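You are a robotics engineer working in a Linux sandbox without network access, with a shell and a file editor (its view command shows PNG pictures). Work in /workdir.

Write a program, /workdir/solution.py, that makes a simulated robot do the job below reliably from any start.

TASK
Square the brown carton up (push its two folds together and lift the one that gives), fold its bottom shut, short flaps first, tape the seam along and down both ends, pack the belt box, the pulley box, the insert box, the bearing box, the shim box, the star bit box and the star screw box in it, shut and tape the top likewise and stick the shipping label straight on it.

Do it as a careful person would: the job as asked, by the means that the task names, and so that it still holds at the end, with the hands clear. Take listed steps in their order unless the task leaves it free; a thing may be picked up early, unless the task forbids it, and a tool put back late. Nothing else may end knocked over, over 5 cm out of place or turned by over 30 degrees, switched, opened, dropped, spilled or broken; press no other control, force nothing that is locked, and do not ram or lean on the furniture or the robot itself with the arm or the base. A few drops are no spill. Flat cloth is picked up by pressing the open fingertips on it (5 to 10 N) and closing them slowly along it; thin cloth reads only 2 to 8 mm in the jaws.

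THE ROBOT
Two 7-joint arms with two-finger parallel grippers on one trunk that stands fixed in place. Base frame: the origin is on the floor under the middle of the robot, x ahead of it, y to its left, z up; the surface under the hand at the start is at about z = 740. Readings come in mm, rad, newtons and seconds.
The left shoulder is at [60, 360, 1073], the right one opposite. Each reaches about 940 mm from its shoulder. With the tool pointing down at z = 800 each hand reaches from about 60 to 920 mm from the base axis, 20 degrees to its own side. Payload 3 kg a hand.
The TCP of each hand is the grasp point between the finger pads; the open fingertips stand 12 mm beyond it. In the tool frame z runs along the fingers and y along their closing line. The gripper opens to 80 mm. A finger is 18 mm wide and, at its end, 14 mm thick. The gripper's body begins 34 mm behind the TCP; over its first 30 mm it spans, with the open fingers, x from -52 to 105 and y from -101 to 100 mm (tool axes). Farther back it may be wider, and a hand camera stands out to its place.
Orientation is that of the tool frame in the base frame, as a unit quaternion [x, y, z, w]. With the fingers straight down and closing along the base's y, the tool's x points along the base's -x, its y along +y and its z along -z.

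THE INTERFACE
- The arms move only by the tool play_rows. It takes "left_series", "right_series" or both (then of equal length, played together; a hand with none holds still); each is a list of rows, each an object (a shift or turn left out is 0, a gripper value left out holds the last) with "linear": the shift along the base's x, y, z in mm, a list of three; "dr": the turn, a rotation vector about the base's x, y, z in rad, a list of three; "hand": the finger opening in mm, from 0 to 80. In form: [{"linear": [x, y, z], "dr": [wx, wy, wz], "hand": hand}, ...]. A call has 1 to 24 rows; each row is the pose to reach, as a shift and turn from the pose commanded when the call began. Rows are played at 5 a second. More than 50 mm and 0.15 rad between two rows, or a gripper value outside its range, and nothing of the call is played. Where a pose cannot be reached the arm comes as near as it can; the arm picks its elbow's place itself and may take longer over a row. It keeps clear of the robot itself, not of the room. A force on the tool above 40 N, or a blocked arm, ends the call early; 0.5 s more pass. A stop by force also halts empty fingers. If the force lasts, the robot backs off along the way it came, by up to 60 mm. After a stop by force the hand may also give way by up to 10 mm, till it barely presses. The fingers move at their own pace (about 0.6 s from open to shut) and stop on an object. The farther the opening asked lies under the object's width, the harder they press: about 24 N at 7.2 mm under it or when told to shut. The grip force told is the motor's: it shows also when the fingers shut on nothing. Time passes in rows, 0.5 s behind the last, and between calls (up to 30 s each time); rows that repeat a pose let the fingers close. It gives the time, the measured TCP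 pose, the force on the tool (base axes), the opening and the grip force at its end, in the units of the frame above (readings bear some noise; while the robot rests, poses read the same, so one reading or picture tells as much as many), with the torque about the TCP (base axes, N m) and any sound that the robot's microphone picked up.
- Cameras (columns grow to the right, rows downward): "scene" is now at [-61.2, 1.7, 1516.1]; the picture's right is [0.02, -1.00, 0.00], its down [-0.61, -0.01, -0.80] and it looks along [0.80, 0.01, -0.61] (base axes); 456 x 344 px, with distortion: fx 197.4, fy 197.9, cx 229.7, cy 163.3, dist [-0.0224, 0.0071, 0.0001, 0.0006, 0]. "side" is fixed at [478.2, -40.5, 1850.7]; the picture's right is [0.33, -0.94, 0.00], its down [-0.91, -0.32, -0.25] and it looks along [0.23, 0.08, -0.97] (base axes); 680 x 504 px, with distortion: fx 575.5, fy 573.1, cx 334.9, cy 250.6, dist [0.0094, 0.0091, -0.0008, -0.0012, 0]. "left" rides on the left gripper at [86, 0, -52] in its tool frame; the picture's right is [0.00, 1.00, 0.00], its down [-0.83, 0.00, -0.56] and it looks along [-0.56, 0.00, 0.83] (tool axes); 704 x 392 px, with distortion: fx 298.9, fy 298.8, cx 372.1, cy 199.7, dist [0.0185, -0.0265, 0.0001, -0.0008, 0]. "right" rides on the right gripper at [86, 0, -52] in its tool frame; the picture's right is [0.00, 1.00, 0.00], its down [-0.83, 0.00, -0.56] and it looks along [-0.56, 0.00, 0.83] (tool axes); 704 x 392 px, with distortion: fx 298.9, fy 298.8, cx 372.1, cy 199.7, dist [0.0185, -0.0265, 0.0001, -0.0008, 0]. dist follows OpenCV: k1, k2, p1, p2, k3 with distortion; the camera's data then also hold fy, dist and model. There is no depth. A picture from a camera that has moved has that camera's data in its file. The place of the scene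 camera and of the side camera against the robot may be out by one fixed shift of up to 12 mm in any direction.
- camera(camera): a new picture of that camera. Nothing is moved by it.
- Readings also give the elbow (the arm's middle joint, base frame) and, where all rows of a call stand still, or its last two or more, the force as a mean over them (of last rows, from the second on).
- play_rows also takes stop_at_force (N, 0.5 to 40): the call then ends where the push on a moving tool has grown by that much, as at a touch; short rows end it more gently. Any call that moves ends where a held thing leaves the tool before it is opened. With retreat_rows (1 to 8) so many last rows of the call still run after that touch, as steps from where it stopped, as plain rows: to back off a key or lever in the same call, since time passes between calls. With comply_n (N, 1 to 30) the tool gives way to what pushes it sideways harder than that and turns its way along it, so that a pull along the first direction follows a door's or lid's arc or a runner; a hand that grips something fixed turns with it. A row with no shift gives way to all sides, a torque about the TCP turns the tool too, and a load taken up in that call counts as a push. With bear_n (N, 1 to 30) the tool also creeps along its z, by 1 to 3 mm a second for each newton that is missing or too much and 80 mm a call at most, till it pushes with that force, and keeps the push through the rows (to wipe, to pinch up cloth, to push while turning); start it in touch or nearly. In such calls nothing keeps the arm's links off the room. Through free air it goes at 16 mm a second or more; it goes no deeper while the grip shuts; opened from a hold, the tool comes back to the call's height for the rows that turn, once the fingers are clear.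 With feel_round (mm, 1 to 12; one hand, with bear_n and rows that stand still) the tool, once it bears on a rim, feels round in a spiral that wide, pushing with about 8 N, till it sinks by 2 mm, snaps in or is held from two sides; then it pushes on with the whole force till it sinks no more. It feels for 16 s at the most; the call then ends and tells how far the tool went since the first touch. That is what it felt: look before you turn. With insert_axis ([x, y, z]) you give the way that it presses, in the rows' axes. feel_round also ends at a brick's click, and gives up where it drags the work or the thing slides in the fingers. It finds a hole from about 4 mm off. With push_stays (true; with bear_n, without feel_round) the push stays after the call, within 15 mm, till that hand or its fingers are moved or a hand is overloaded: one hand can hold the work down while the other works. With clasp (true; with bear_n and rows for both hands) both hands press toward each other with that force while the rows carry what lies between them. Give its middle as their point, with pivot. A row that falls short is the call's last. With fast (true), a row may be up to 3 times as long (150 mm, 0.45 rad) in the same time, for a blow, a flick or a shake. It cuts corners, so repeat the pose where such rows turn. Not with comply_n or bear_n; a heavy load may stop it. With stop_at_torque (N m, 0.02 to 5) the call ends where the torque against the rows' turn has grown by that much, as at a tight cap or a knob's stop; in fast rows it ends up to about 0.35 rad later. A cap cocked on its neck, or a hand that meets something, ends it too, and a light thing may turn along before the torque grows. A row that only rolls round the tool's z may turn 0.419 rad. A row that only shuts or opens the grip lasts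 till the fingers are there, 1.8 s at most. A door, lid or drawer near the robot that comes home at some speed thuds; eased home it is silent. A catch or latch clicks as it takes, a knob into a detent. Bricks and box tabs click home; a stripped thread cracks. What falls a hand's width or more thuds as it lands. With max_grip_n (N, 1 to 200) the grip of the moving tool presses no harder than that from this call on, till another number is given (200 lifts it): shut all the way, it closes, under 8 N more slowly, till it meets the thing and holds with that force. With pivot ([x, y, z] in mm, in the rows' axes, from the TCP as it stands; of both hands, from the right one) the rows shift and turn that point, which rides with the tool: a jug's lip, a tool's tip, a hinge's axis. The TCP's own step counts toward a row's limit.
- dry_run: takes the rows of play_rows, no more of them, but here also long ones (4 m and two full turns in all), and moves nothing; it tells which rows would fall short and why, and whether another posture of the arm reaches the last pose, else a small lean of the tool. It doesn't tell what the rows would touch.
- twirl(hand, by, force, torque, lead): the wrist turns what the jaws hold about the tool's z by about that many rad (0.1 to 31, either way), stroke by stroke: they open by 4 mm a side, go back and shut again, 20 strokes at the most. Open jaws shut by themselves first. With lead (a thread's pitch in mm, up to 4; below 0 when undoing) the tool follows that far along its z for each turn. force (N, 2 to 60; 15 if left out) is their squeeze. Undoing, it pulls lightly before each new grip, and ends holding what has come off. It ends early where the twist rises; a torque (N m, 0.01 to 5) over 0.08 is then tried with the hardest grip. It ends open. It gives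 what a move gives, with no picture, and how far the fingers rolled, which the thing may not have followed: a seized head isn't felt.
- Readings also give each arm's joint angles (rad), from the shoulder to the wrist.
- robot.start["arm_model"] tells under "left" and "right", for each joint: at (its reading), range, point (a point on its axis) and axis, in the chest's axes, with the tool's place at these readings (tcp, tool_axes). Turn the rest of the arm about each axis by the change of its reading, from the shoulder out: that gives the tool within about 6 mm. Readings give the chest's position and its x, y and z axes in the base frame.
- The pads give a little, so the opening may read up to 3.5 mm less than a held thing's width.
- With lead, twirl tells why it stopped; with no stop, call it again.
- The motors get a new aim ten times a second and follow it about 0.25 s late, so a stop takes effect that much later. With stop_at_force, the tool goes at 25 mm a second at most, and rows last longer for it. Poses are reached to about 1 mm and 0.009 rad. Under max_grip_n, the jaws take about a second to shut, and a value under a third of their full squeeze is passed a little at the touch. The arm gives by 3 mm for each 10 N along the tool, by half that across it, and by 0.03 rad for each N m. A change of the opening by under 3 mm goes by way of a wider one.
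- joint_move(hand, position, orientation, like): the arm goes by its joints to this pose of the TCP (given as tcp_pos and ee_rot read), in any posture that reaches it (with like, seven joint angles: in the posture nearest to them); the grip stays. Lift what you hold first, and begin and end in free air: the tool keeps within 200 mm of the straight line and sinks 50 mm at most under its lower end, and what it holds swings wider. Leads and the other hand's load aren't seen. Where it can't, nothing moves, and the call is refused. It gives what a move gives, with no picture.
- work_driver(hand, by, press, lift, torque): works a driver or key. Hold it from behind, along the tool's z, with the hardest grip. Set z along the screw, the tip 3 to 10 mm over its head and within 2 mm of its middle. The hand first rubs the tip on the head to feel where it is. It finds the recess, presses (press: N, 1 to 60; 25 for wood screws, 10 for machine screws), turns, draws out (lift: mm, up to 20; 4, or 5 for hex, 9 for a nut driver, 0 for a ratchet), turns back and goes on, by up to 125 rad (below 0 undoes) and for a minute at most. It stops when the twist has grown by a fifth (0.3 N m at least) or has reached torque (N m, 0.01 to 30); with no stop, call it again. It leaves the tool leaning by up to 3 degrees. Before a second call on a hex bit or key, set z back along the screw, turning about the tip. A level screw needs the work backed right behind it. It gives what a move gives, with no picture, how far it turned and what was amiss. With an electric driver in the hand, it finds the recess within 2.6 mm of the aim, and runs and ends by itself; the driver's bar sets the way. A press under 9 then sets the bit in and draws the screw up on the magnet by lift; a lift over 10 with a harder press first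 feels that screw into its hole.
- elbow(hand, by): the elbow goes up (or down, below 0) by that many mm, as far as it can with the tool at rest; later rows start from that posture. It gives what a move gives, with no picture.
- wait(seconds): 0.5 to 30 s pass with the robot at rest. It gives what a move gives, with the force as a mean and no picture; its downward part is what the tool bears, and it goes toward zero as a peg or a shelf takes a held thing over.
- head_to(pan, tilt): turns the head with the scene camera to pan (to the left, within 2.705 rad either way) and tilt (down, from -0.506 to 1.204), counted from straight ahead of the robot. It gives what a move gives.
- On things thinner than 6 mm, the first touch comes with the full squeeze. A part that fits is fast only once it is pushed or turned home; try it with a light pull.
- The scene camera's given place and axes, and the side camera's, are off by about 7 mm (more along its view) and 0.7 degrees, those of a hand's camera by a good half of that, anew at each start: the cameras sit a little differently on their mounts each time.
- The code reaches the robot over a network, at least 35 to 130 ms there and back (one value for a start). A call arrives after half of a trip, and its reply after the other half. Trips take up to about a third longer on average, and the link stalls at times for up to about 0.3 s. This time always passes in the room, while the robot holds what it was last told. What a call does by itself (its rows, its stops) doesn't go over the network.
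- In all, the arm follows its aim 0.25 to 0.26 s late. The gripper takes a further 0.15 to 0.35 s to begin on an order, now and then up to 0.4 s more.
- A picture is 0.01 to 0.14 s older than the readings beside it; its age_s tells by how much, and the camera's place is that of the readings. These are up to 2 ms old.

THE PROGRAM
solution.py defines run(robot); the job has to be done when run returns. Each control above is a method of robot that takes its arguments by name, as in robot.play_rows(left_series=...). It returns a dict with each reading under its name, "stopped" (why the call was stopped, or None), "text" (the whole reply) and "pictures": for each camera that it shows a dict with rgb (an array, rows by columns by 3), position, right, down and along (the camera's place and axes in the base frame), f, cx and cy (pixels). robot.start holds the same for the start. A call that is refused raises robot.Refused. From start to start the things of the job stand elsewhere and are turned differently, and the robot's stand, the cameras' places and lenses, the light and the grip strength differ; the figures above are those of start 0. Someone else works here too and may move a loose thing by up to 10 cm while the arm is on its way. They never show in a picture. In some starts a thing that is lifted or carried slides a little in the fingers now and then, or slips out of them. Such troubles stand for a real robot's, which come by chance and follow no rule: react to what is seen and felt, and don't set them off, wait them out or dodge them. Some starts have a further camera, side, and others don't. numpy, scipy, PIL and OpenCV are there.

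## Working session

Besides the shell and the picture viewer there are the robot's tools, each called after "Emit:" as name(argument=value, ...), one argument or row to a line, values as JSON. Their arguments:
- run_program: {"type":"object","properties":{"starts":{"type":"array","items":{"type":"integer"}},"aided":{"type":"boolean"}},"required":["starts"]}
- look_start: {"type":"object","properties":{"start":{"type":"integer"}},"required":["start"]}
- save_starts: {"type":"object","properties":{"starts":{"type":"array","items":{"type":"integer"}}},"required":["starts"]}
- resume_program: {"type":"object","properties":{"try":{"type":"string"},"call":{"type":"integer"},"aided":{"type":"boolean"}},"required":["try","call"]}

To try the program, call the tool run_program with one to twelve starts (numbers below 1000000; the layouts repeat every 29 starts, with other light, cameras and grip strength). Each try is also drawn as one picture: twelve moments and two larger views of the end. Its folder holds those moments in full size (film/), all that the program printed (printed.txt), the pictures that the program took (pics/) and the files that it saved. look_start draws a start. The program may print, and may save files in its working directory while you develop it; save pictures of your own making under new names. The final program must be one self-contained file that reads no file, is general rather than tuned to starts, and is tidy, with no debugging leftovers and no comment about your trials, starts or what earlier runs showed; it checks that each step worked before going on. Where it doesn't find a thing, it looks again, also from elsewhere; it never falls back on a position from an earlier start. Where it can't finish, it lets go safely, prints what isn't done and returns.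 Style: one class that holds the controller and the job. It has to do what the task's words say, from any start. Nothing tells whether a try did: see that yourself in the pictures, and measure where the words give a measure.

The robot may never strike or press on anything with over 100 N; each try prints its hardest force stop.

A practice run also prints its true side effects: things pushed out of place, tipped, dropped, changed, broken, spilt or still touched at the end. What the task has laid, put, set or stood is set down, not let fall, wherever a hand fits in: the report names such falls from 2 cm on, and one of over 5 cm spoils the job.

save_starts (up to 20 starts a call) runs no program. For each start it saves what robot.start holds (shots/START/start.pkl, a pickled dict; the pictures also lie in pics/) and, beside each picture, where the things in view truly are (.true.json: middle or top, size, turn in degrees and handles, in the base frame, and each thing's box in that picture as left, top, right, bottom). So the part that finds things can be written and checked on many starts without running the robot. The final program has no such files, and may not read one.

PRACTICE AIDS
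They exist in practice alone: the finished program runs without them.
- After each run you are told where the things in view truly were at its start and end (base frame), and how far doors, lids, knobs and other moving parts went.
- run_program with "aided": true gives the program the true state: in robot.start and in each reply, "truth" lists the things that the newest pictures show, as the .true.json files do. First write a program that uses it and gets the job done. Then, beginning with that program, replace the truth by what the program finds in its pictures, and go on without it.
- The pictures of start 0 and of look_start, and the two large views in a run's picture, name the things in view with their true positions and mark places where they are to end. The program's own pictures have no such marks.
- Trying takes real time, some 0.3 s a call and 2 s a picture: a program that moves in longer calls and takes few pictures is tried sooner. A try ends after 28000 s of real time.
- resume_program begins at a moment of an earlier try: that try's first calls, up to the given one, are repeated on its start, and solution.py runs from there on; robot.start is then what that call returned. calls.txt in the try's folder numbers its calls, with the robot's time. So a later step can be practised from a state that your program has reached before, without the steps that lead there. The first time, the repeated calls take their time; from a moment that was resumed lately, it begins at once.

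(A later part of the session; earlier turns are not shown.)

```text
truly, parts that move: brown carton back bottom flap turns from 90 (shut) to 0 (open) degrees: 0 at the start, -41.1 to 90.3 on the way, 89.9 at the end; brown carton right bottom flap turns from 90 (shut) to 0 (open) degrees: -0 at the start, -6.5 to 94.8 on the way, 89.7 at the end; brown carton back wall turns from 90 (shut) to 0 (open) degrees: 178 at the start, 90.7 to 178 on the way, 91.6 at the end; brown carton front bottom flap turns from 90 (shut) to 0 (open) degrees: 0 at the start, -44.7 to 90.3 on the way, 89.9 at the end; brown carton back top flap turns from 90 (shut) to 0 (open) degrees: 0 at the start, -102 to 2 on the way, -55.7 at the end; brown carton left bottom flap turns from 90 (shut) to 0 (open) degrees: 0 at the start, -6.3 to 94.8 on the way, 89.7 at the end; brown carton left wall turns from 90 (shut) to 0 (open) degrees: 2 at the start, 2 to 135 on the way, 88.4 at the end; brown carton left top flap turns from 90 (shut) to 0 (open) degrees: 0 at the start, -37 to 0.2 on the way, -19.2 at the end
ntimeError('the star screw box found nothing to stand on') [('<lambda>', 1407), ('pack', 1288)] #407
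again 13@413   #431 pack:1283 ['stopped in row 10 (left hand): the held thing left the tool; the commanded pose is now the measured one']
FAIL packing the star screw box RuntimeError('stopped in row 10 (left hand): the held thing left the tool; the commanded pose is now the measured one') [('<lambda>', 1407), ('pack', 1283), ('go', 281), ('move', 253)] #431
again 13@436    box v69 (52, 34, 22) [599.5 354.7 117.    1. ] 0 #451
FAIL packing the star screw box RuntimeError('the star screw box found nothing to stand on') [('<lambda>', 1407), ('pack', 1288)] #470
again 13@476 14@499   #505 fold_short_flaps:844 ['right hand out of reach, approached as far as the arm can: row 4 (row 4: the arm is stretched; short by 7.0 mm and 0.035 rad)']
FAIL the top's short flaps RuntimeError('the left hand did not reach its pose') [('shut_short_flaps', 883), ('fold_short_flaps', 844), ('both', 290), ('move', 253)] #505
again 14@511   #517 fold_short_flaps:844 ['right hand out of reach, approached as far as the arm can: row 4 (row 4: the arm is stretched; short by 6.0 mm and 0.035 rad)']
FAIL the top's short flaps RuntimeError('the left hand did not reach its pose') [('shut_short_flaps', 883), ('fold_short_flaps', 844), ('both', 290), ('move', 253)] #517
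  #520 withdraw:1388 ['right hand out of reach, approached as far as the arm can: row 1 (row 1: the arm is stretched; short by 6.0 mm and 0.0 rad)']
again 14@522   #528 fold_short_flaps:844 ['right hand out of reach, approached as far as the arm can: row 4 (row 4: the arm is stretched; short by 4.0 mm and 0.017 rad)']
FAIL the top's short flaps RuntimeError('the left hand did not reach its pose') [('shut_short_flaps', 883), ('fold_short_flaps', 844), ('both', 290), ('move', 253)] #528
  #531 withdraw:1388 ['right hand out of reach, approached as far as the arm can: row 2 (row 2: the arm is stretched; short by 11.0 mm and 0.0 rad)']
again 14@533   #539 fold_short_flaps:844 ['right hand out of reach, approached as far as the arm can: row 4 (row 4: the arm is stretched; short by 9.0 mm and 0.052 rad)']
FAIL the top's short flaps RuntimeError('the left hand did not reach its pose') [('shut_short_flaps', 883), ('fold_short_flaps', 844), ('both', 290), ('move', 253)] #539
Stopped: the left hand did not reach its pose. Not done: the top's short flaps, the top's long flaps, the top's tape, putting the tape gun back, the label.
100@545

start 11: the program ran to its end; ended at 1062 s after 562 calls; force stops 0; side effects: none; picture: runs/106_start11/film.png
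truly, at the start (base frame, mm): brown carton middle [725.0, 130.0, 742.0], turned -90.0 degrees; belt box middle [710.0, 320.0, 754.0], turned -92.0 degrees; brown carton inside top [680.0, 130.0, 823.0], turned -90.0 degrees; pulley box middle [800.0, 310.0, 755.0], turned -86.0 degrees; insert box middle [625.0, 315.0, 751.0], turned -87.0 degrees; bearing box middle [640.0, 415.0, 754.0], turned -95.0 degrees; shim box middle [885.0, 340.0, 750.0], turned -88.0 degrees; star bit box middle [805.0, 415.0, 750.0], turned -94.0 degrees; star screw box middle [725.0, 420.0, 751.0], turned -84.0 degrees; shipping label middle [845.0, -380.0, 815.0], turned -90.0 degrees; brown carton back bottom flap middle [634.0, -30.0, 751.0], turned to 0.0 degrees (shut 90.0, open 0.0); brown carton back wall middle [725.0, -30.0, 751.0], turned to 178.0 degrees (shut 90.0, open 0.0); brown carton front bottom flap middle [634.0, 130.0, 742.0], turned to 0.0 degrees (shut 90.0, open 0.0); brown carton left bottom flap middle [638.0, 160.0, 748.0], turned to 0.0 degrees (shut 90.0, open 0.0); brown carton left wall middle [725.0, 160.0, 748.0], turned to 2.0 degrees (shut 90.0, open 0.0); brown carton back top flap middle [816.0, -30.0, 751.0], turned to 0.0 degrees (shut 90.0, open 0.0)
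truly, at the end (base frame, mm): brown carton middle [653.0, -95.0, 792.0], turned 169.0 degrees; belt box middle [661.0, -44.0, 757.0], turned 78.0 degrees; brown carton inside top [669.0, -15.0, 748.0], turned 169.0 degrees; pulley box middle [675.0, 29.0, 758.0], turned -101.0 degrees; insert box middle [661.0, -47.0, 782.0], turned 78.0 degrees; bearing box middle [673.0, 26.0, 787.0], turned -101.0 degrees; shim box middle [660.0, -48.0, 803.0], turned 168.0 degrees; star bit box middle [674.0, 23.0, 811.0], turned -101.0 degrees; star screw box middle [659.0, -48.0, 824.0], turned 79.0 degrees; shipping label middle [618.0, -43.0, 845.0], turned -102.0 degrees; brown carton front top flap middle [661.0, -55.0, 843.0], turned to 90.0 degrees (shut 90.0, open 0.0); brown carton back top flap middle [674.0, 26.0, 843.0], turned to 89.8 degrees (shut 90.0, open 0.0); brown carton left top flap middle [737.0, -29.0, 839.0], turned to 89.7 degrees (shut 90.0, open 0.0); brown carton right top flap middle [598.0, 0.0, 839.0], turned to 89.8 degrees (shut 90.0, open 0.0); brown carton back wall middle [682.0, 66.0, 792.0], turned to 91.1 degrees (shut 90.0, open 0.0); brown carton right wall middle [558.0, 8.0, 792.0], turned to 88.9 degrees (shut 90.0, open 0.0)
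truly, parts that move: brown carton back bottom flap turns from 90 (shut) to 0 (open) degrees: 0 at the start, -43 to 90.3 on the way, 90 at the end; brown carton back wall turns from 90 (shut) to 0 (open) degrees: 178 at the start, 90.2 to 178 on the way, 91.1 at the end; brown carton front bottom flap turns from 90 (shut) to 0 (open) degrees: 0 at the start, -44.3 to 90.3 on the way, 90 at the end; brown carton left bottom flap turns from 90 (shut) to 0 (open) degrees: 0 at the start, -7.3 to 95.2 on the way, 89.7 at the end; brown carton left wall turns from 90 (shut) to 0 (open) degrees: 2 at the start, 2 to 135 on the way, 88.9 at the end; brown carton back top flap turns from 90 (shut) to 0 (open) degrees: 0 at the start, -88.3 to 90.3 on the way, 89.8 at the end; brown carton left top flap turns from 90 (shut) to 0 (open) degrees: 0 at the start, -37.9 to 95.6 on the way, 89.7 at the end; brown carton right wall turns from 90 (shut) to 0 (open) degrees: 2 at the start, 2 to 135 on the way, 88.9 at the end
0@0 1@53 2@74 3@100 4@118 5@200 6@223 7@250 8@268 9@285 10@303 11@320 12@341 13@358 14@376 15@392 16@412 17@491 FAIL the label Refused('it found no way there; nothing moved') [('stick_label', 1365), ('take_label', 1318), ('swing', 296), ('f', 1444), ('call', 67)] #494
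again 17@496 The carton is packed, taped and labelled.
100@561

start 12: the program ran to its end; ended at 1222 s after 653 calls; force stops 0; side effects: none; picture: runs/106_start12/film.png
truly, at the start (base frame, mm): brown carton middle [725.0, 130.0, 742.0], turned -90.0 degrees; belt box middle [710.0, 320.0, 754.0], turned -92.0 degrees; brown carton inside top [680.0, 130.0, 823.0], turned -90.0 degrees; pulley box middle [800.0, 310.0, 755.0], turned -86.0 degrees; insert box middle [625.0, 315.0, 751.0], turned -87.0 degrees; bearing box middle [640.0, 415.0, 754.0], turned -95.0 degrees; shim box middle [885.0, 340.0, 750.0], turned -88.0 degrees; star bit box middle [805.0, 415.0, 750.0], turned -94.0 degrees; star screw box middle [725.0, 420.0, 751.0], turned -84.0 degrees; shipping label middle [845.0, -380.0, 815.0], turned -90.0 degrees; brown carton back bottom flap middle [634.0, -30.0, 751.0], turned to 0.0 degrees (shut 90.0, open 0.0); brown carton back wall middle [725.0, -30.0, 751.0], turned to 178.0 degrees (shut 90.0, open 0.0); brown carton front bottom flap middle [634.0, 130.0, 742.0], turned to 0.0 degrees (shut 90.0, open 0.0); brown carton left bottom flap middle [638.0, 160.0, 748.0], turned to 0.0 degrees (shut 90.0, open 0.0); red tape gun middle [744.0, -241.0, 769.0], turned 2.0 degrees; brown carton back top flap middle [816.0, -30.0, 751.0], turned to 0.0 degrees (shut 90.0, open 0.0)
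truly, at the end (base frame, mm): brown carton middle [642.0, -91.0, 792.0], turned 166.0 degrees; belt box middle [651.0, -37.0, 757.0], turned 76.0 degrees; brown carton inside top [662.0, -12.0, 748.0], turned 166.0 degrees; pulley box middle [669.0, 31.0, 758.0], turned -104.0 degrees; insert box middle [651.0, -43.0, 782.0], turned -14.0 degrees; bearing box middle [671.0, 31.0, 787.0], turned -104.0 degrees; shim box middle [651.0, -44.0, 803.0], turned 166.0 degrees; star bit box middle [668.0, 27.0, 811.0], turned -104.0 degrees; star screw box middle [652.0, -43.0, 824.0], turned 76.0 degrees; shipping label middle [611.0, -38.0, 845.0], turned -104.0 degrees; brown carton front top flap middle [652.0, -52.0, 843.0], turned to 90.0 degrees (shut 90.0, open 0.0); brown carton back top flap middle [669.0, 29.0, 843.0], turned to 89.8 degrees (shut 90.0, open 0.0); brown carton left top flap middle [729.0, -30.0, 839.0], turned to 89.7 degrees (shut 90.0, open 0.0); brown carton right top flap middle [592.0, 6.0, 839.0], turned to 89.7 degrees (shut 90.0, open 0.0); brown carton back wall middle [679.0, 68.0, 792.0], turned to 91.2 degrees (shut 90.0, open 0.0); brown carton right wall middle [552.0, 16.0, 792.0], turned to 88.8 degrees (shut 90.0, open 0.0)
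truly, parts that move: brown carton back bottom flap turns from 90 (shut) to 0 (open) degrees: 0 at the start, -43.1 to 90.3 on the way, 90 at the end; brown carton back wall turns from 90 (shut) to 0 (open) degrees: 178 at the start, 90.2 to 178 on the way, 91.2 at the end; brown carton front bottom flap turns from 90 (shut) to 0 (open) degrees: 0 at the start, -44.1 to 90.3 on the way, 90 at the end; brown carton left bottom flap turns from 90 (shut) to 0 (open) degrees: 0 at the start, -6.7 to 96.7 on the way, 89.7 at the end; brown carton back top flap turns from 90 (shut) to 0 (open) degrees: 0 at the start, -90.4 to 90.3 on the way, 89.8 at the end; brown carton left wall turns from 90 (shut) to 0 (open) degrees: 2 at the start, 2 to 135 on the way, 88.8 at the end; brown carton left top flap turns from 90 (shut) to 0 (open) degrees: 0 at the start, -38.5 to 95.7 on the way, 89.7 at the end; brown carton right wall turns from 90 (shut) to 0 (open) degrees: 2 at the start, 2 to 135 on the way, 88.8 at the end
0@0 1@53 2@74 3@100 4@118 5@198 6@221 7@248 8@266 9@283   #295 pack:1283 ['stopped in row 8 (left hand): the held thing left the tool; the commanded pose is now the measured one']
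FAIL packing the insert box RuntimeError('stopped in row 8 (left hand): the held thing left the tool; the commanded pose is now the measured one') [('<lambda>', 1407), ('pack', 1283), ('go', 281), ('move', 253)] #295
again 9@300    box v50 (62, 42, 22) [623.  308.6  95.1   1. ] 0 #315
10@332 11@349 12@370 13@387 14@405   #412 fold_short_flaps:845 ['left hand out of reach, approached as far as the arm can: row 20 (row 20: the arm would meet the other arm; short by 8.0 mm and 0.017 rad)']
FAIL the top's short flaps RuntimeError('the left hand did not reach its pose') [('shut_short_flaps', 883), ('fold_short_flaps', 845), ('both', 290), ('move', 253)] #412
  #416 withdraw:1389 ['left hand out of reach, approached as far as the arm can: row 4 (row 4: the arm would meet the other arm; short by 11.0 mm and 0.0 rad)', 'right hand out of reach, approached as far as the arm can: row 4 (row 4: the arm would meet the other arm; short by 15.
again 14@418   #425 fold_short_flaps:845 ['left hand out of reach, approached as far as the arm can: row 9 (row 9: the arm would meet the other arm; short by 7.0 mm and 0.0 rad)']
FAIL the top's short flaps RuntimeError('the left hand did not reach its pose') [('shut_short_flaps', 883), ('fold_short_flaps', 845), ('both', 290), ('move', 253)] #425
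again 14@431   #438 fold_short_flaps:845 ['left hand out of reach, approached as far as the arm can: row 9 (row 9: the arm would meet the other arm; short by 3.0 mm and 0.0 rad)']
FAIL the top's short flaps RuntimeError('the left hand did not reach its pose') [('shut_short_flaps', 883), ('fold_short_flaps', 845), ('both', 290), ('move', 253)] #438
  #442 withdraw:1389 ['left hand out of reach, approached as far as the arm can: row 3 (row 3: the arm would meet the other arm; short by 23.0 mm and 0.0 rad)']
again 14@444 15@459 16@479   #491 take_gun:935 ['stopped in row 8 (right hand): the held thing left the tool; the commanded pose is now the measured one']
FAIL the top's tape RuntimeError('stopped in row 8 (right hand): the held thing left the tool; the commanded pose is now the measured one') [('seal', 1128), ('take_gun', 935), ('go', 281), ('move', 253)] #491
again 16@496    gun v80 [ 643.2 -270.5  769.5    1.1   -1.3    0.2] 0 #510
17@595 The carton is packed, taped and labelled.
100@653
```

```bash
cd /workdir; sed -n '/== 7/,/== again/p' runs/106_start89/log.txt | grep -v "look:" | cut -d'|' -f1,2 | sed 's/| .*Tz[-0-9.]*//' | cut -c1-150 | head -48
```

```text
== 7 packing the belt box
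251 pack:1273 t506 [ 699.4  139.3 1070.4] F[ 0.3  0.3 -0.5] g80.0  
252 seek:508 t508 [ 742.4  342.2 1031. ] F[ 1.1 -1.   0.2] g80.0  
  belt box v40 [696.7 316.3 108.    0.8]  
255 home_in:528 t511 [698.7 314.8 900.5] F[ 0.3 -1.6  0.6] g80.0  
256 seek:508 t512 [699.2 313.2 831.4] F[-0.1  0.4  1.4] g80.0  
  belt box v41 None  
259 seek:508 t514 [697.8 312.3 900.1] F[ 1.1  0.9 -0.6] g80.0  
  belt box v42 [689.9 231.6 110.    0.7]  
262 home_in:532 t517 [697.8 313.1 902. ] F[-0.4 -0.2  0.1] g80.0  
263 home_in:528 t518 [690.6 228.9 899.1] F[ 0.  -0.5 -0.1] g80.0  
264 seek:508 t519 [691.8 228.7 829.6] F[-0.6 -0.4  1.4] g80.0  
  belt box v43 [694.2 216.4 110.    0.9]  
267 home_in:532 t522 [691.6 229.7 902.7] F[ 0.4  0.8 -1.3] g80.0  
268 home_in:528 t523 [695.9 215.1 901. ] F[ 0.4 -1.1 -0.8] g80.0  
269 seek:508 t524 [695.2 213.5 832.5] F[ 0.1 -0.8  0.2] g80.0  
  belt box v44 [694.4 215.9 110.    0.9]  
272 take_box:1255 t527 [695.5 213.7 801.9] F[1.  0.2 0.1] g60.0  
273 reach:285 t529 [694.8 214.3 768.3] F[0.3 0.4 0. ] g60.0  
274 take_box:1257 t531 [694.8 214.2 768.5] F[-0.1  0.1 -0. ] g43.4  
275 pack:1283 t536 [707.1 241.2 920.8] F[-0.3  0.8 -1.7] g43.4  
276 pack:1283 t537 [719.1 224.7 951.5] F[-0.5  0.3 -0.4] g43.4  
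277 pack:1287 t540 [662.3 -40.  901.4] F[-0.4  0.7 -0.2] g43.4  
278 pack:1288 t545 [661.  -40.2 786.8] F[-0.4 -0.3 -0.2] g43.4  
279 pack:1288 t547 [662.1 -39.9 774.3] F[-0.2 -0.5 -0.4] g43.4  ["stopped in row 6 (left hand): the force on the tool changed by as much as was asked;
280 pack:1294 t548 [662.3 -40.7 774.4] F[-0.2  0.   0. ] g60.2  
281 pack:1296 t553 [630.7 150.4 990.8] F[-0.7  1.2  0.1] g60.2  
== 8 packing the pulley box
282 pack:1273 t554 [630.8 149.9 990.7] F[-0.   0.1  0.1] g60.2  
283 seek:508 t556 [ 738.7  339.6 1031.1] F[0.1 0.9 0.8] g79.8  
  pulley box v45 [808.9 303.1  89.1   1. ]  
286 home_in:528 t559 [809.  289.8 901.5] F[-0.3 -0.3  0. ] g79.8  
287 seek:508 t560 [808.8 287.7 830.2] F[-0.7 -0.5  0.2] g79.8  
  pulley box v46 [808.2 303.7 179.    1. ]  
290 take_box:1255 t562 [808.1 288.3 802. ] F[-0.3  0.   0.3] g70.1  
291 reach:285 t564 [808.3 288.3 769.7] F[-0.4 -0.4  0.4] g70.1  
292 take_box:1257 t566 [808.3 288.5 770. ] F[-0.1 -0.1  0.1] g53.6  
293 pack:1283 t569 [718.  222.6 949.3] F[-0.3 -0.2 -0.8] g53.6  
294 pack:1287 t571 [672.8  18.2 900.3] F[-0.2  0.  -0.3] g53.6  
295 pack:1288 t572 [673.   17.9 884.6] F[ 0.2 -0.8 -1.2] g53.6  ["stopped in row 1 (left hand): the force on the tool changed by as much as was asked;
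296 pack:1298 t575 [672.7   8.  985.2] F[-0.2  0.1 -1.6] g53.6  ['left hand out of reach, approached as far as the arm can: row 8 (row 8: the arm is s
297 pack:1287 t576 [671.8   7.8 984.9] F[-0.9  0.6 -0.6] g53.6  ['left hand out of reach, approached as far as the arm can: row 1 (row 1: the arm is s
298 put_back:364 t581 [807.4 290.  791. ] F[-0.4 -0.4  0. ] g53.6  
299 put_back:365 t583 [808.3 289.4 770.2] F[ 0.4  0.  -1.4] g53.6  ["stopped in row 7 (left hand): the force on the tool changed by as much as was ask
300 put_back:366 t585 [808.3 289.4 770.2] F[-0.1 -0.1  0.2] g78.5  
301 put_back:369 t587 [ 808.7  289.3 1100.1] F[-0.1  0.1  0. ] g78.5  
302 park:316 t590 [ 559.5  329.8 1099.8] F[-0.1 -0.4 -0.1] g78.5  
303 park:316 t594 [ 560.   329.6 1099.7] F[ 0.  -1.   0.9] g78.5  
```

```bash
cd /workdir; head -c 2500 runs/106_start10/printed.txt | cut -c1-260; sed -n '/== 10/,/== again/p' runs/106_start10/log.txt | grep  "pack:\|==" | sed 's/| .*Tz[-0-9.]*//' | cut -c1-130 | head -40
```

```text
0@0 1@53 2@74 3@100 4@118 5@198 6@221 7@248 8@266 9@283 10@301   #313 pack:1283 ['heard: thud', 'stopped in row 10 (left hand): the held thing left the tool; the commanded pose is now the measured one']
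FAIL packing the bearing box RuntimeError('stopped in row 10 (left hand): the held thing left the tool; the commanded pose is now the measured one') [('<lambda>', 1407), ('pack', 1283), ('go', 281), ('move', 253)] #313
again 10@318    box v52 (44, 44, 28) [700.8 230.6 170.7   1. ] 0 #333
11@349 12@367   #382 pack:1298 ['left hand out of reach, approached as far as the arm can: row 12 (row 12: the arm is stretched; short by 5.0 mm and 0.14 rad)']
13@387 FAIL packing the star screw box RuntimeError('the star screw box found nothing to stand on') [('<lambda>', 1407), ('pack', 1288)] #407
again 13@413   #431 pack:1283 ['stopped in row 10 (left hand): the held thing left the tool; the commanded pose is now the measured one']
FAIL packing the star screw box RuntimeError('stopped in row 10 (left hand): the held thing left the tool; the commanded pose is now the measured one') [('<lambda>', 1407), ('pack', 1283), ('go', 281), ('move', 253)] #431
again 13@436    box v69 (52, 34, 22) [599.5 354.7 117.    1. ] 0 #451
FAIL packing the star screw box RuntimeError('the star screw box found nothing to stand on') [('<lambda>', 1407), ('pack', 1288)] #470
again 13@476 14@499   #505 fold_short_flaps:844 ['right hand out of reach, approached as far as the arm can: row 4 (row 4: the arm is stretched; short by 7.0 mm and 0.035 rad)']
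FAIL the top's short flaps RuntimeError('the left hand did not reach its pose') [('shut_short_flaps', 883), ('fold_short_flaps', 844), ('both', 290), ('move', 253)] #505
again 14@511   #517 fold_short_flaps:844 ['right hand out of reach, approached as far as the arm can: row 4 (row 4: the arm is stretched; short by 6.0 mm and 0.035 rad)']
FAIL the top's short flaps RuntimeError('the left hand did not reach its pose') [('shut_short_flaps', 883), ('fold_short_flaps', 844), ('both', 290), ('move', 253)] #517
  #520 withdraw:1388 ['right hand out of reach, approached as far as the arm can: row 1 (row 1: the arm is stretched; short by 6.0 mm and 0.0 rad)']
again 14@522   #528 fold_short_flaps:844 ['right hand out of reach, approached as far as the arm can: row 4 (row 4: the arm is stretched; short by 4.0 mm and 0.017 rad)']
FAIL the top's short flaps RuntimeError('the left hand did not reach its pose') [('shut_short_flaps', 883), ('fold_short_flaps', 84
== 10 packing the bearing box
302 pack:1273 t602 [628.5 151.4 990.7] F[-0.2  0.3  0. ] g57.8  
313 pack:1283 t618 [707.8 225.2 952.1] F[ 0.1 -0.5 -1. ] g0.3  ['heard: thud', 'stopped in row 10 (left hand): the held thing left
== again
== 10 packing the bearing box
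324 pack:1273 t636 [ 687.4  141.6 1069.1] F[-0.3  0.3 -0.4] g80.0  
344 pack:1283 t665 [702.9 223.6 947.5] F[ 0.5  0.3 -1.3] g43.6  
345 pack:1287 t667 [664.3  16.  899.2] F[-0.4 -0.5 -0.6] g43.6  
346 pack:1288 t671 [663.9  19.1 814.8] F[-0.1  0.6 -1.3] g43.6  
347 pack:1288 t673 [663.5  17.8 795.2] F[-0.5 -0.5  0.1] g43.6  ["stopped in row 8 (left hand): the force on the tool changed by a
348 pack:1294 t675 [663.5  17.8 795.2] F[-0.1  0.1  0.2] g59.8  
349 pack:1296 t678 [628.6 153.2 990.5] F[-0.8  0.  -0.4] g59.8  
== 11 packing the shim box
350 pack:1273 t678 [628.8 153.3 990.7] F[-0.   0.2  0.4] g59.8  
361 pack:1283 t699 [742.8 313.2 814.3] F[ 0.  -0.5 -0.8] g57.2  
362 pack:1283 t703 [704.9 228.3 947.6] F[-0.5 -0.6 -0.7] g57.2  
363 pack:1287 t706 [654.6 -37.8 899.2] F[ 0.2  0.5 -0.3] g57.2  
364 pack:1288 t710 [653.4 -39.3 826.7] F[1.  0.1 0.3] g57.2  
365 pack:1288 t712 [654.2 -39.6 814.3] F[-0.5 -0.7  0.2] g57.2  ["stopped in row 6 (left hand): the force on the tool changed by a
366 pack:1294 t714 [654.  -38.5 814.3] F[ 0.2 -0.1  0. ] g74.1  
367 pack:1296 t718 [630.8 149.5 990.6] F[ 0.9 -0.4  0.1] g74.1  
== 12 packing the star bit box
368 pack:1273 t719 [630.7 149.6 990.9] F[-0.1  0.1  0. ] g74.1  
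379 pack:1283 t734 [705.6 226.4 950.1] F[-1.2  0.8 -1.3] g27.6  
380 pack:1287 t737 [666.4  21.1 901.7] F[-1.1 -0.2  0.5] g27.6  
381 pack:1288 t739 [666.5  21.1 869.9] F[-0.2  0.6  0.3] g27.6  ["stopped in row 2 (left hand): the force on the tool changed by a
382 pack:1298 t742 [658.6  -1.4 985.9] F[ 0.6  0.5 -0.1] g27.6  ['left hand out of reach, approached as far as the arm can: row 12
383 pack:1287 t745 [652.4 -31.3 896.1] F[-0.3 -0.4  0.2] g27.6  
384 pack:1288 t748 [651.7 -32.8 843.3] F[0.8 0.4 0.1] g27.6  
385 pack:1288 t750 [652.3 -32.1 831.2] F[-1.   0.3  0.8] g27.6  ["stopped in row 6 (left hand): the force on the tool changed by a
386 pack:1294 t752 [651.9 -31.9 831.2] F[ 0.1 -0.1  0. ] g44.5  
387 pack:1296 t756 [629.9 150.6 991.2] F[ 0.  -0.4  0.9] g44.5  
== 13 packing the star screw box
388 pack:1273 t756 [629.9 150.6 991.1] F[ 0.2  0.  -0.1] g44.5  
399 pack:1283 t775 [669.9 279.6 849.8] F[ 0.  -0.9 -0.9] g33.6  
400 pack:1283 t776 [704.8 226.6 954.3] F[ 0.5  0.3 -1.4] g33.6  
401 pack:1287 t779 [651.1 -39.4 901.2] F[0.  0.4 0.3] g33.6  
402 pack:1288 t781 [651.8 -38.8 867.6] F[0.2 0.2 0.2] g33.6  
403 pack:1288 t783 [654.2 -38.9 854.1] F[-0.1 -0.7  1.9] g33.6  ["stopped in row 6 (left hand): the force on the tool changed by a
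404 pack:1298 t787 [658.6  -9.9 989.6] F[0.5 0.  0.1] g33.6  
```

```bash
cd /workdir; wc -l dev/main.py; grep -n "    def \|^class \|^def " dev/main.py
```

```text
1432 dev/main.py
51:def sin(angle):
55:def cos(angle):
59:def wrap(angle, middle=0.0, period=360.0):
63:def rot(axis, angle):
67:def frame(z, x):
74:def down(yaw, tilt=0.0):
79:def shifted(pose, by):
83:def backed(pose, by):
87:def cuboid(origin, axes, xs, ys, zs):
91:def carton_shape(centre, axes, skew, upper=(0, 0, 0, 0), lower=0):
107:def lying_frame(x, y, yaw, skew):
114:def lying_shape(values):
118:def gun_shape(values):
127:def gun_axes(values):
131:def fallen_gun_shape(values):
144:def block_shape(values, length, width, heights):
149:def silhouette(outline, size):
156:def sample(image, points):
161:def colour_map(view, colour):
169:def edge_marks(view, likeness, outline, reach):
198:class Packer:
201:    def __init__(self, robot):
221:    def pose(self, hand):
224:    def gap(self, hand):
227:    def force(self, hand):
230:    def listen(self):
237:    def wait(self, seconds=0.5):
240:    def move(self, step=40.0, turn=8.0, touch=None, **paths):
257:    def play(self, rows, touch=None, **arguments):
280:    def go(self, hand, *goals, **options):
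283:    def reach(self, hand, goal, force=5.0):
289:    def both(self, *pairs, **options):
292:    def fingers(self, opening, *hands, most=200):
295:    def swing(self, hand, pose, like):
301:    def press(self, hand, force):
311:    def rise(self, *hands, height=TRAVEL):
314:    def park(self, *hands):
318:    def in_the_way(self, points, margin=15):
328:    def has_room(self, hand, pose, stretch=-5):
337:    def shove(self, hand, tip, way, force=0):
353:    def note_loss(self):
358:    def put_back(self):
372:    def require(condition, complaint):
378:    def look(self, hand):
384:    def develop(self, picture, hand, pose, gap):
406:    def camera_pose(self, view, mounts=None):
410:    def project(self, view, points, mounts=None):
415:    def on_level(self, view, pixels, height):
420:    def search(self, views, maps, shape, starts, steps):
424:        def score(trial):
429:        def climb(values):
445:    def fit(self, views, maps, shape, values, spread, calibrate=False):
455:        def outlines(trial):
460:        def misses(trial):
485:    def patches(self, view, likeness, height):
493:    def spot(self, view, colour, shape, height, size, turns):
505:    def seek(self, hand, stands, what, find):
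514:    def survey(self, hand, stands):
524:    def home_in(self, hand, stands, what, find, grip):
535:    def match_lying(self, views, calibrate=False):
551:    def standing_shape(self, values):
555:    def match_standing(self, views):
566:    def find_gun(self, view):
570:    def find_fallen_gun(self, views):
584:    def find_label(self, view, height):
587:    def find_box(self, view, colour, size):
599:    def find_fallen_box(self, views, colour, size):
611:    def shows_in_carton(self, colour):
616:    def sharpest_outline(self, view, size, middle, span, pitch, yaws):
641:    def calibrate(self):
654:    def watch_lying(self):
664:    def drag(self):
666:        def tips(x, y, yaw, left_height, right_height):
685:    def lift_fold(self):
691:        def folds(squeeze, angle):
714:    def open_carton(self):
724:    def pinch(centre, axes, skew, bend=0.0):
735:    def stand_carton(self):
750:        def carry(*stages):
770:    def set_carton(self, x, y, yaw):
774:    def at(self, along, across, height):
777:    def watch(self):
786:    def on_flap(self, flap, angle, radius, dip, inside=False):
801:    def over_ends(self):
806:    def spread_long_flaps(self, limit, seconds):
807:        def flaps(*angles):
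821:    def spread_short_flaps(self):
822:        def flaps(near, far):
837:    def fold_short_flaps(self):
838:        def flaps(near, far):
851:    def fold_long_flaps(self):
853:        def flap(index, angle):
857:        def fold(hand, index, end):
862:        def keeper(height):
878:    def shut_short_flaps(self):
887:    def shut_long_flaps(self):
892:    def open_top(self):
906:    def on_handle(place, ahead=51):
909:    def grip_handle(self, grip):
919:    def take_gun(self):
938:    def gun_way(self, place):
946:    def tail_grip(self, tail, yaw):
953:    def restore_gun(self):
971:    def move_fallen_gun(self, values):
993:    def dangle_gun(self, grip, values):
1014:    def measure_gun(self):
1031:    def gun_pose(self, spot, lean):
1037:    def lead_roller(self, *stages):
1043:    def roll(self, spot, facing, force):
1057:    def fingertips(self, along, across, push, tilt):
1062:    def start_tape(self):
1079:    def tape_seam(self):
1105:    def cut_tape(self):
1123:    def seal(self):
1137:    def clasp(self, centre, axes, tilt, gap):
1147:    def squeeze(self):
1151:    def turn_over(self):
1163:        def carry(*stages, step=25):
1182:    def box_grips(self, place, size, offset, tilt, depth):
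1200:    def free_grips(self, grips, others):
1202:        def clear(pose, width):
1208:    def restore_box(self, name, colour, size, grips):
1234:    def way_into_the_open(self, place, grips, others, across):
1244:    def take_box(self, name, colour, size, grips):
1249:        def choose(place):
1262:    def pack(self, name, colour, size, across, tilt, depth):
1264:        def grips(place):
1268:        def inside(side, height, out=30):
1303:    def take_label(self):
1314:        def pinch(share, back=0, height=0):
1328:    def press_label(self, along, across):
1335:    def lay_label(self):
1339:        def laying(height):
1352:    def label_on_carton(self):
1362:    def stick_label(self):
1377:    def open_idle_fingers(self):
1385:    def withdraw(self):
1391:    def let_go(self):
1401:    def steps(self):
1411:    def persist(self, step):
1421:    def work(self):
1431:def run(robot):
```

```bash
cd /workdir; cat dev/tail.py; cat dev/mk.py; cat tmp/r.py
```

```text
# ---------------- development tail ----------------
import pickle, time, traceback
np.set_printoptions(precision=1, suppress=True, linewidth=200)
class Proxy:
    def __init__(s, r): s.r = r; s.start = r.start; s.Refused = r.Refused; s.n = 0; s.truth = {}; s.last = None; s.log = open('log.txt', 'w')
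    def __getattr__(s, k):
        def f(**a):
            o = getattr(s.r, k)(**a); s.n += 1
            if k == 'camera':
                s.last = o['pictures'][a['camera']]; s.truth.update({t['name']: t for t in o.get('truth', [])}); s.now = {t['name']: t for t in o.get('truth', [])}
            else:
                ex = [l for l in o['text'].split('\n') if not l.startswith(('t:', 'left_', 'right_', 'chest', 'head', 'left joints', 'right joints', 'stops so far', 'hardest press'))]
                import inspect
                fr = [x for x in inspect.stack(0) if x.function not in ('f', 'play', 'move', 'go', 'both', 'fingers', 'wait', 'rise', 'carry', 'swing', 'lead_roller')][0]
                s.log.write('%d %s:%d t%.0f ' % (s.n + BASE, fr.function, fr.lineno, o['t']) + ' | '.join('%s F%s g%.1f' % (np.array(o[h + '_tcp_pos']), np.array(o.get(h + '_mean force', o[h + '_contact_force'])), o[h + '_finger_gap']) for h in HANDS) + ' Tz%.2f %s\n' % ((np.array(o['right_torque']) @ Rotation.from_quat(o['right_ee_rot']).as_matrix())[2], ex or '')); s.log.flush()
                ex = [l for l in ex if not l.startswith(('heard: rip', 'heard: snap')) and not ('stop_at_force' in a and l.startswith('stopped'))]
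                if ex: print('  #%d %s:%d' % (s.n + BASE, fr.function, fr.lineno), str(ex)[:260])
            return o
        return f
class Dev(Packer):
    k = 0
    def look(s, hand):
        v = super().look(hand); s.k += 1; v['k'] = s.k
        pickle.dump(dict(picture=s.robot.last, hand=hand, pose=s.pose(hand), gap=s.gap(hand), truth=s.robot.now, white=dict(s.white), mounts=s.mounts, stage=s.stage,
                         state=dict(lying=s.lying, centre=s.centre, yaw=s.yaw, flaps=s.flaps.copy(), hinge=s.hinge, face=s.face)), open('v%03d.pkl' % s.k, 'wb'))
        return v
    def true(s):
        if not s.robot.truth: return {}
        s.robot.truth = {}
        try: s.robot.camera(camera='side')
        except s.robot.Refused: s.robot.camera(camera='scene')
        return s.robot.truth
    def say(s, *a):
        if VERBOSE: print(*a)
        print(*a, file=s.robot.log)
    def match_lying(s, views, calibrate=False):
        m = super().match_lying(views, calibrate); T = s.true(); k = T.get('brown carton inside'); e = ''
        if k:
            w = T.get('brown carton left wall') or T.get('brown carton right wall'); c = T.get('brown carton')
            p = c['centre'][:2] if c else np.array(k['top'][:2]) + 45 * np.array([-sin(k['yaw']), cos(k['yaw'])])
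            tr = np.r_[p, k['yaw'], w['now']]; e = 'err %s' % (s.lying - tr)
            if USE_TRUTH: s.lying = tr; m = 1 + m
        s.say('  lying v%d' % views[-1]['k'], s.lying, e, 'm%.2f' % m, s.mounts.ravel() if calibrate else ''); return m
    def match_standing(s, views):
        m = super().match_standing(views); T = s.true(); k = T.get('brown carton inside'); e = ''
        if k:
            end = 'bottom' if s.hinge == HINGE_INVERTED else 'top'
            fl = [T.get('brown carton %s %s flap' % (n, end), {}).get('now', np.nan) for n in (('left', 'right', 'back', 'front') if end == 'bottom' else ('right', 'left', 'back', 'front'))]
            tr = np.r_[k['top'][:2], wrap(k['yaw'], -10, 180)]; e = 'err %s true %s' % (np.r_[s.centre[:2], s.yaw] - tr, np.array(fl))
            if USE_TRUTH: s.set_carton(*tr); s.flaps = np.where(np.isnan(fl), s.flaps, fl); m = 1 + m
        s.say('  stand v%d' % views[-1]['k'], np.r_[s.centre[:2], s.yaw], s.flaps, e, 'm%.2f' % m); return m
    def cmp(s, name, r, views, conv, period):
        k = s.robot.truth.get(name); e = ''
        if k:
            tr = np.r_[conv(k), 1]; e = 'err %s' % (None if r is None else np.r_[r[:2] - tr[:2], wrap(r[2] - tr[2], 0, period)])
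            if USE_TRUTH: r = tr
        s.say('  %s v%d' % (name, views['k']), r, e, ''); return r
    def find_gun(s, views):
        return s.cmp('red tape gun', super().find_gun(views), views, lambda k: np.r_[np.array(k['centre'][:2]) + (rot(Z, k['yaw'] - 2) @ (-87, -20.3, 0))[:2], k['yaw']], 360)
    def find_label(s, views, h):
        return s.cmp('shipping label', super().find_label(views, h), views, lambda k: np.r_[k['centre'][:2], k['yaw'] + 90], 180)
    def find_box(s, views, colour, size, *a):
        return s.cmp([b[0] for b in BOXES if b[1] == colour][0], super().find_box(views, colour, size, *a), views, lambda k: np.r_[k['centre'][:2], k['yaw']], 90 if size[0] == size[1] else 180)
    def measure_gun(s):
        super().measure_gun(); r=s.gun_seat[:,0]; k=s.true().get('red tape gun')
        s.say('  seat droop %.1f twist %.1f'%(10-np.degrees(np.arcsin(r[2])),np.degrees(np.arcsin(r[1]))), (np.array(k['centre'])-s.pose('right')[0])@s.pose('right')[1]@s.gun_seat if k else '')
    def steps(s):
        def wrapped(i, name, step):
            def f():
                s.stage = i
                if s.attempt: print('again', end=' '); print('== again', file=s.robot.log)
                st = {k: v for k, v in vars(s).items() if k not in ('robot', 'reading', 'troubles')}
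                if not s.attempt: pickle.dump(st, open('state%02d.pkl' % i, 'wb'))
                print('%d@%d' % (i, s.robot.n + BASE), end='\n' if VERBOSE else ' '); print('== %d %s' % (i, name), file=s.robot.log)
                try: step()
                except Exception as e:
                    print('FAIL', name, repr(e), [(x.name, x.lineno) for x in traceback.extract_tb(e.__traceback__)][1:-1], '#%d' % (s.robot.n + BASE)); raise
            return name, f
        out = []; i = -1
        for x in super().steps():
            if x[1] == s.restore_gun:
                if FIRST <= i <= LAST: out.append(x)
                continue
            i += 1
            if FIRST <= i <= LAST: out.append(wrapped(i, *x))
        return out
    def find_fallen_gun(s, views):
        r = super().find_fallen_gun(views); k = s.robot.truth.pop('red tape gun', 0)
        print('   gun v%d' % views[-1]['k'], r, k and (k['centre'], k['yaw'], k['tilt']), '#%d' % (s.robot.n + BASE)); return r
    def find_fallen_box(s, views, colour, size):
        r = super().find_fallen_box(views, colour, size); k = s.robot.truth.pop([b[0] for b in BOXES if b[1] == colour][0], 0)
        print('   box v%d' % views[-1]['k'], *r, k and (k['centre'], k['yaw'], k['tilt']), '#%d' % (s.robot.n + BASE)); return r
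    def restore_gun(s):
        try: super().restore_gun()
        except s.troubles as e: print('  gun FAIL', str(e)[:90], [(x.name, x.lineno) for x in traceback.extract_tb(e.__traceback__)][1:-1], '#%d' % (s.robot.n + BASE)); raise
def run(robot):
    p = Dev(Proxy(robot))
    if STATE: vars(p).update(pickle.loads(STATE))
    p.attempt = 0
    p.work()
    pickle.dump({k: v for k, v in vars(p).items() if k not in ('robot', 'reading', 'troubles')}, open('state%02d.pkl' % (LAST + 1), 'wb')); print('%d@%d' % (LAST + 1, p.robot.n + BASE))
"""mk.py [truth] [quiet] [first=RUN:STEP] [last=N] [final] [extra=file]"""
import sys,glob,pickle,re
a=dict((x.split('=')+[1])[:2] for x in sys.argv[1:])
open('/workdir/solution.py','w').write('def run(robot): pass\n')
src=open('/workdir/dev/main.py').read()
if 'final' not in a:
    st=b''; first=0; base=0
    if 'first' in a:
        *r,first=map(int,a['first'].split(':')); d=glob.glob('/workdir/runs/%03d_start%s'%(r[0],r[1] if r[1:] else '*'))[0]
        st=open(d+'/state%02d.pkl'%first,'rb').read()
        base=int(re.search(r'(?<!\d)%d@(\d+)'%first,open(d+'/printed.txt').read()).group(1)); print('resume',d.split('/')[-1],base)
    src+='\nUSE_TRUTH=%s; VERBOSE=%s; FIRST=%d; LAST=%d; BASE=%d; STATE=%r\n'%('truth' in a,'quiet' not in a,first,int(a.get('last',99)),base,st)+open('/workdir/dev/tail.py').read()
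    if 'extra' in a: src+=open(a['extra']).read()
open('/workdir/solution.py','w').write(src); compile(src,'s','exec')
class Ed:
    def __init__(s,p='/workdir/dev/main.py'): s.p=p; s.s=open(p).read()
    def R(s,a,b,n=1):
        assert s.s.count(a)==n,(a,s.s.count(a)); s.s=s.s.replace(a,b)
    def B(s,a,b,new):
        i=s.s.index(a); j=s.s.index(b,i); s.s=s.s[:i]+new+s.s[j:]
    def W(s): open(s.p,'w').write(s.s); compile(s.s,'x','exec')
```

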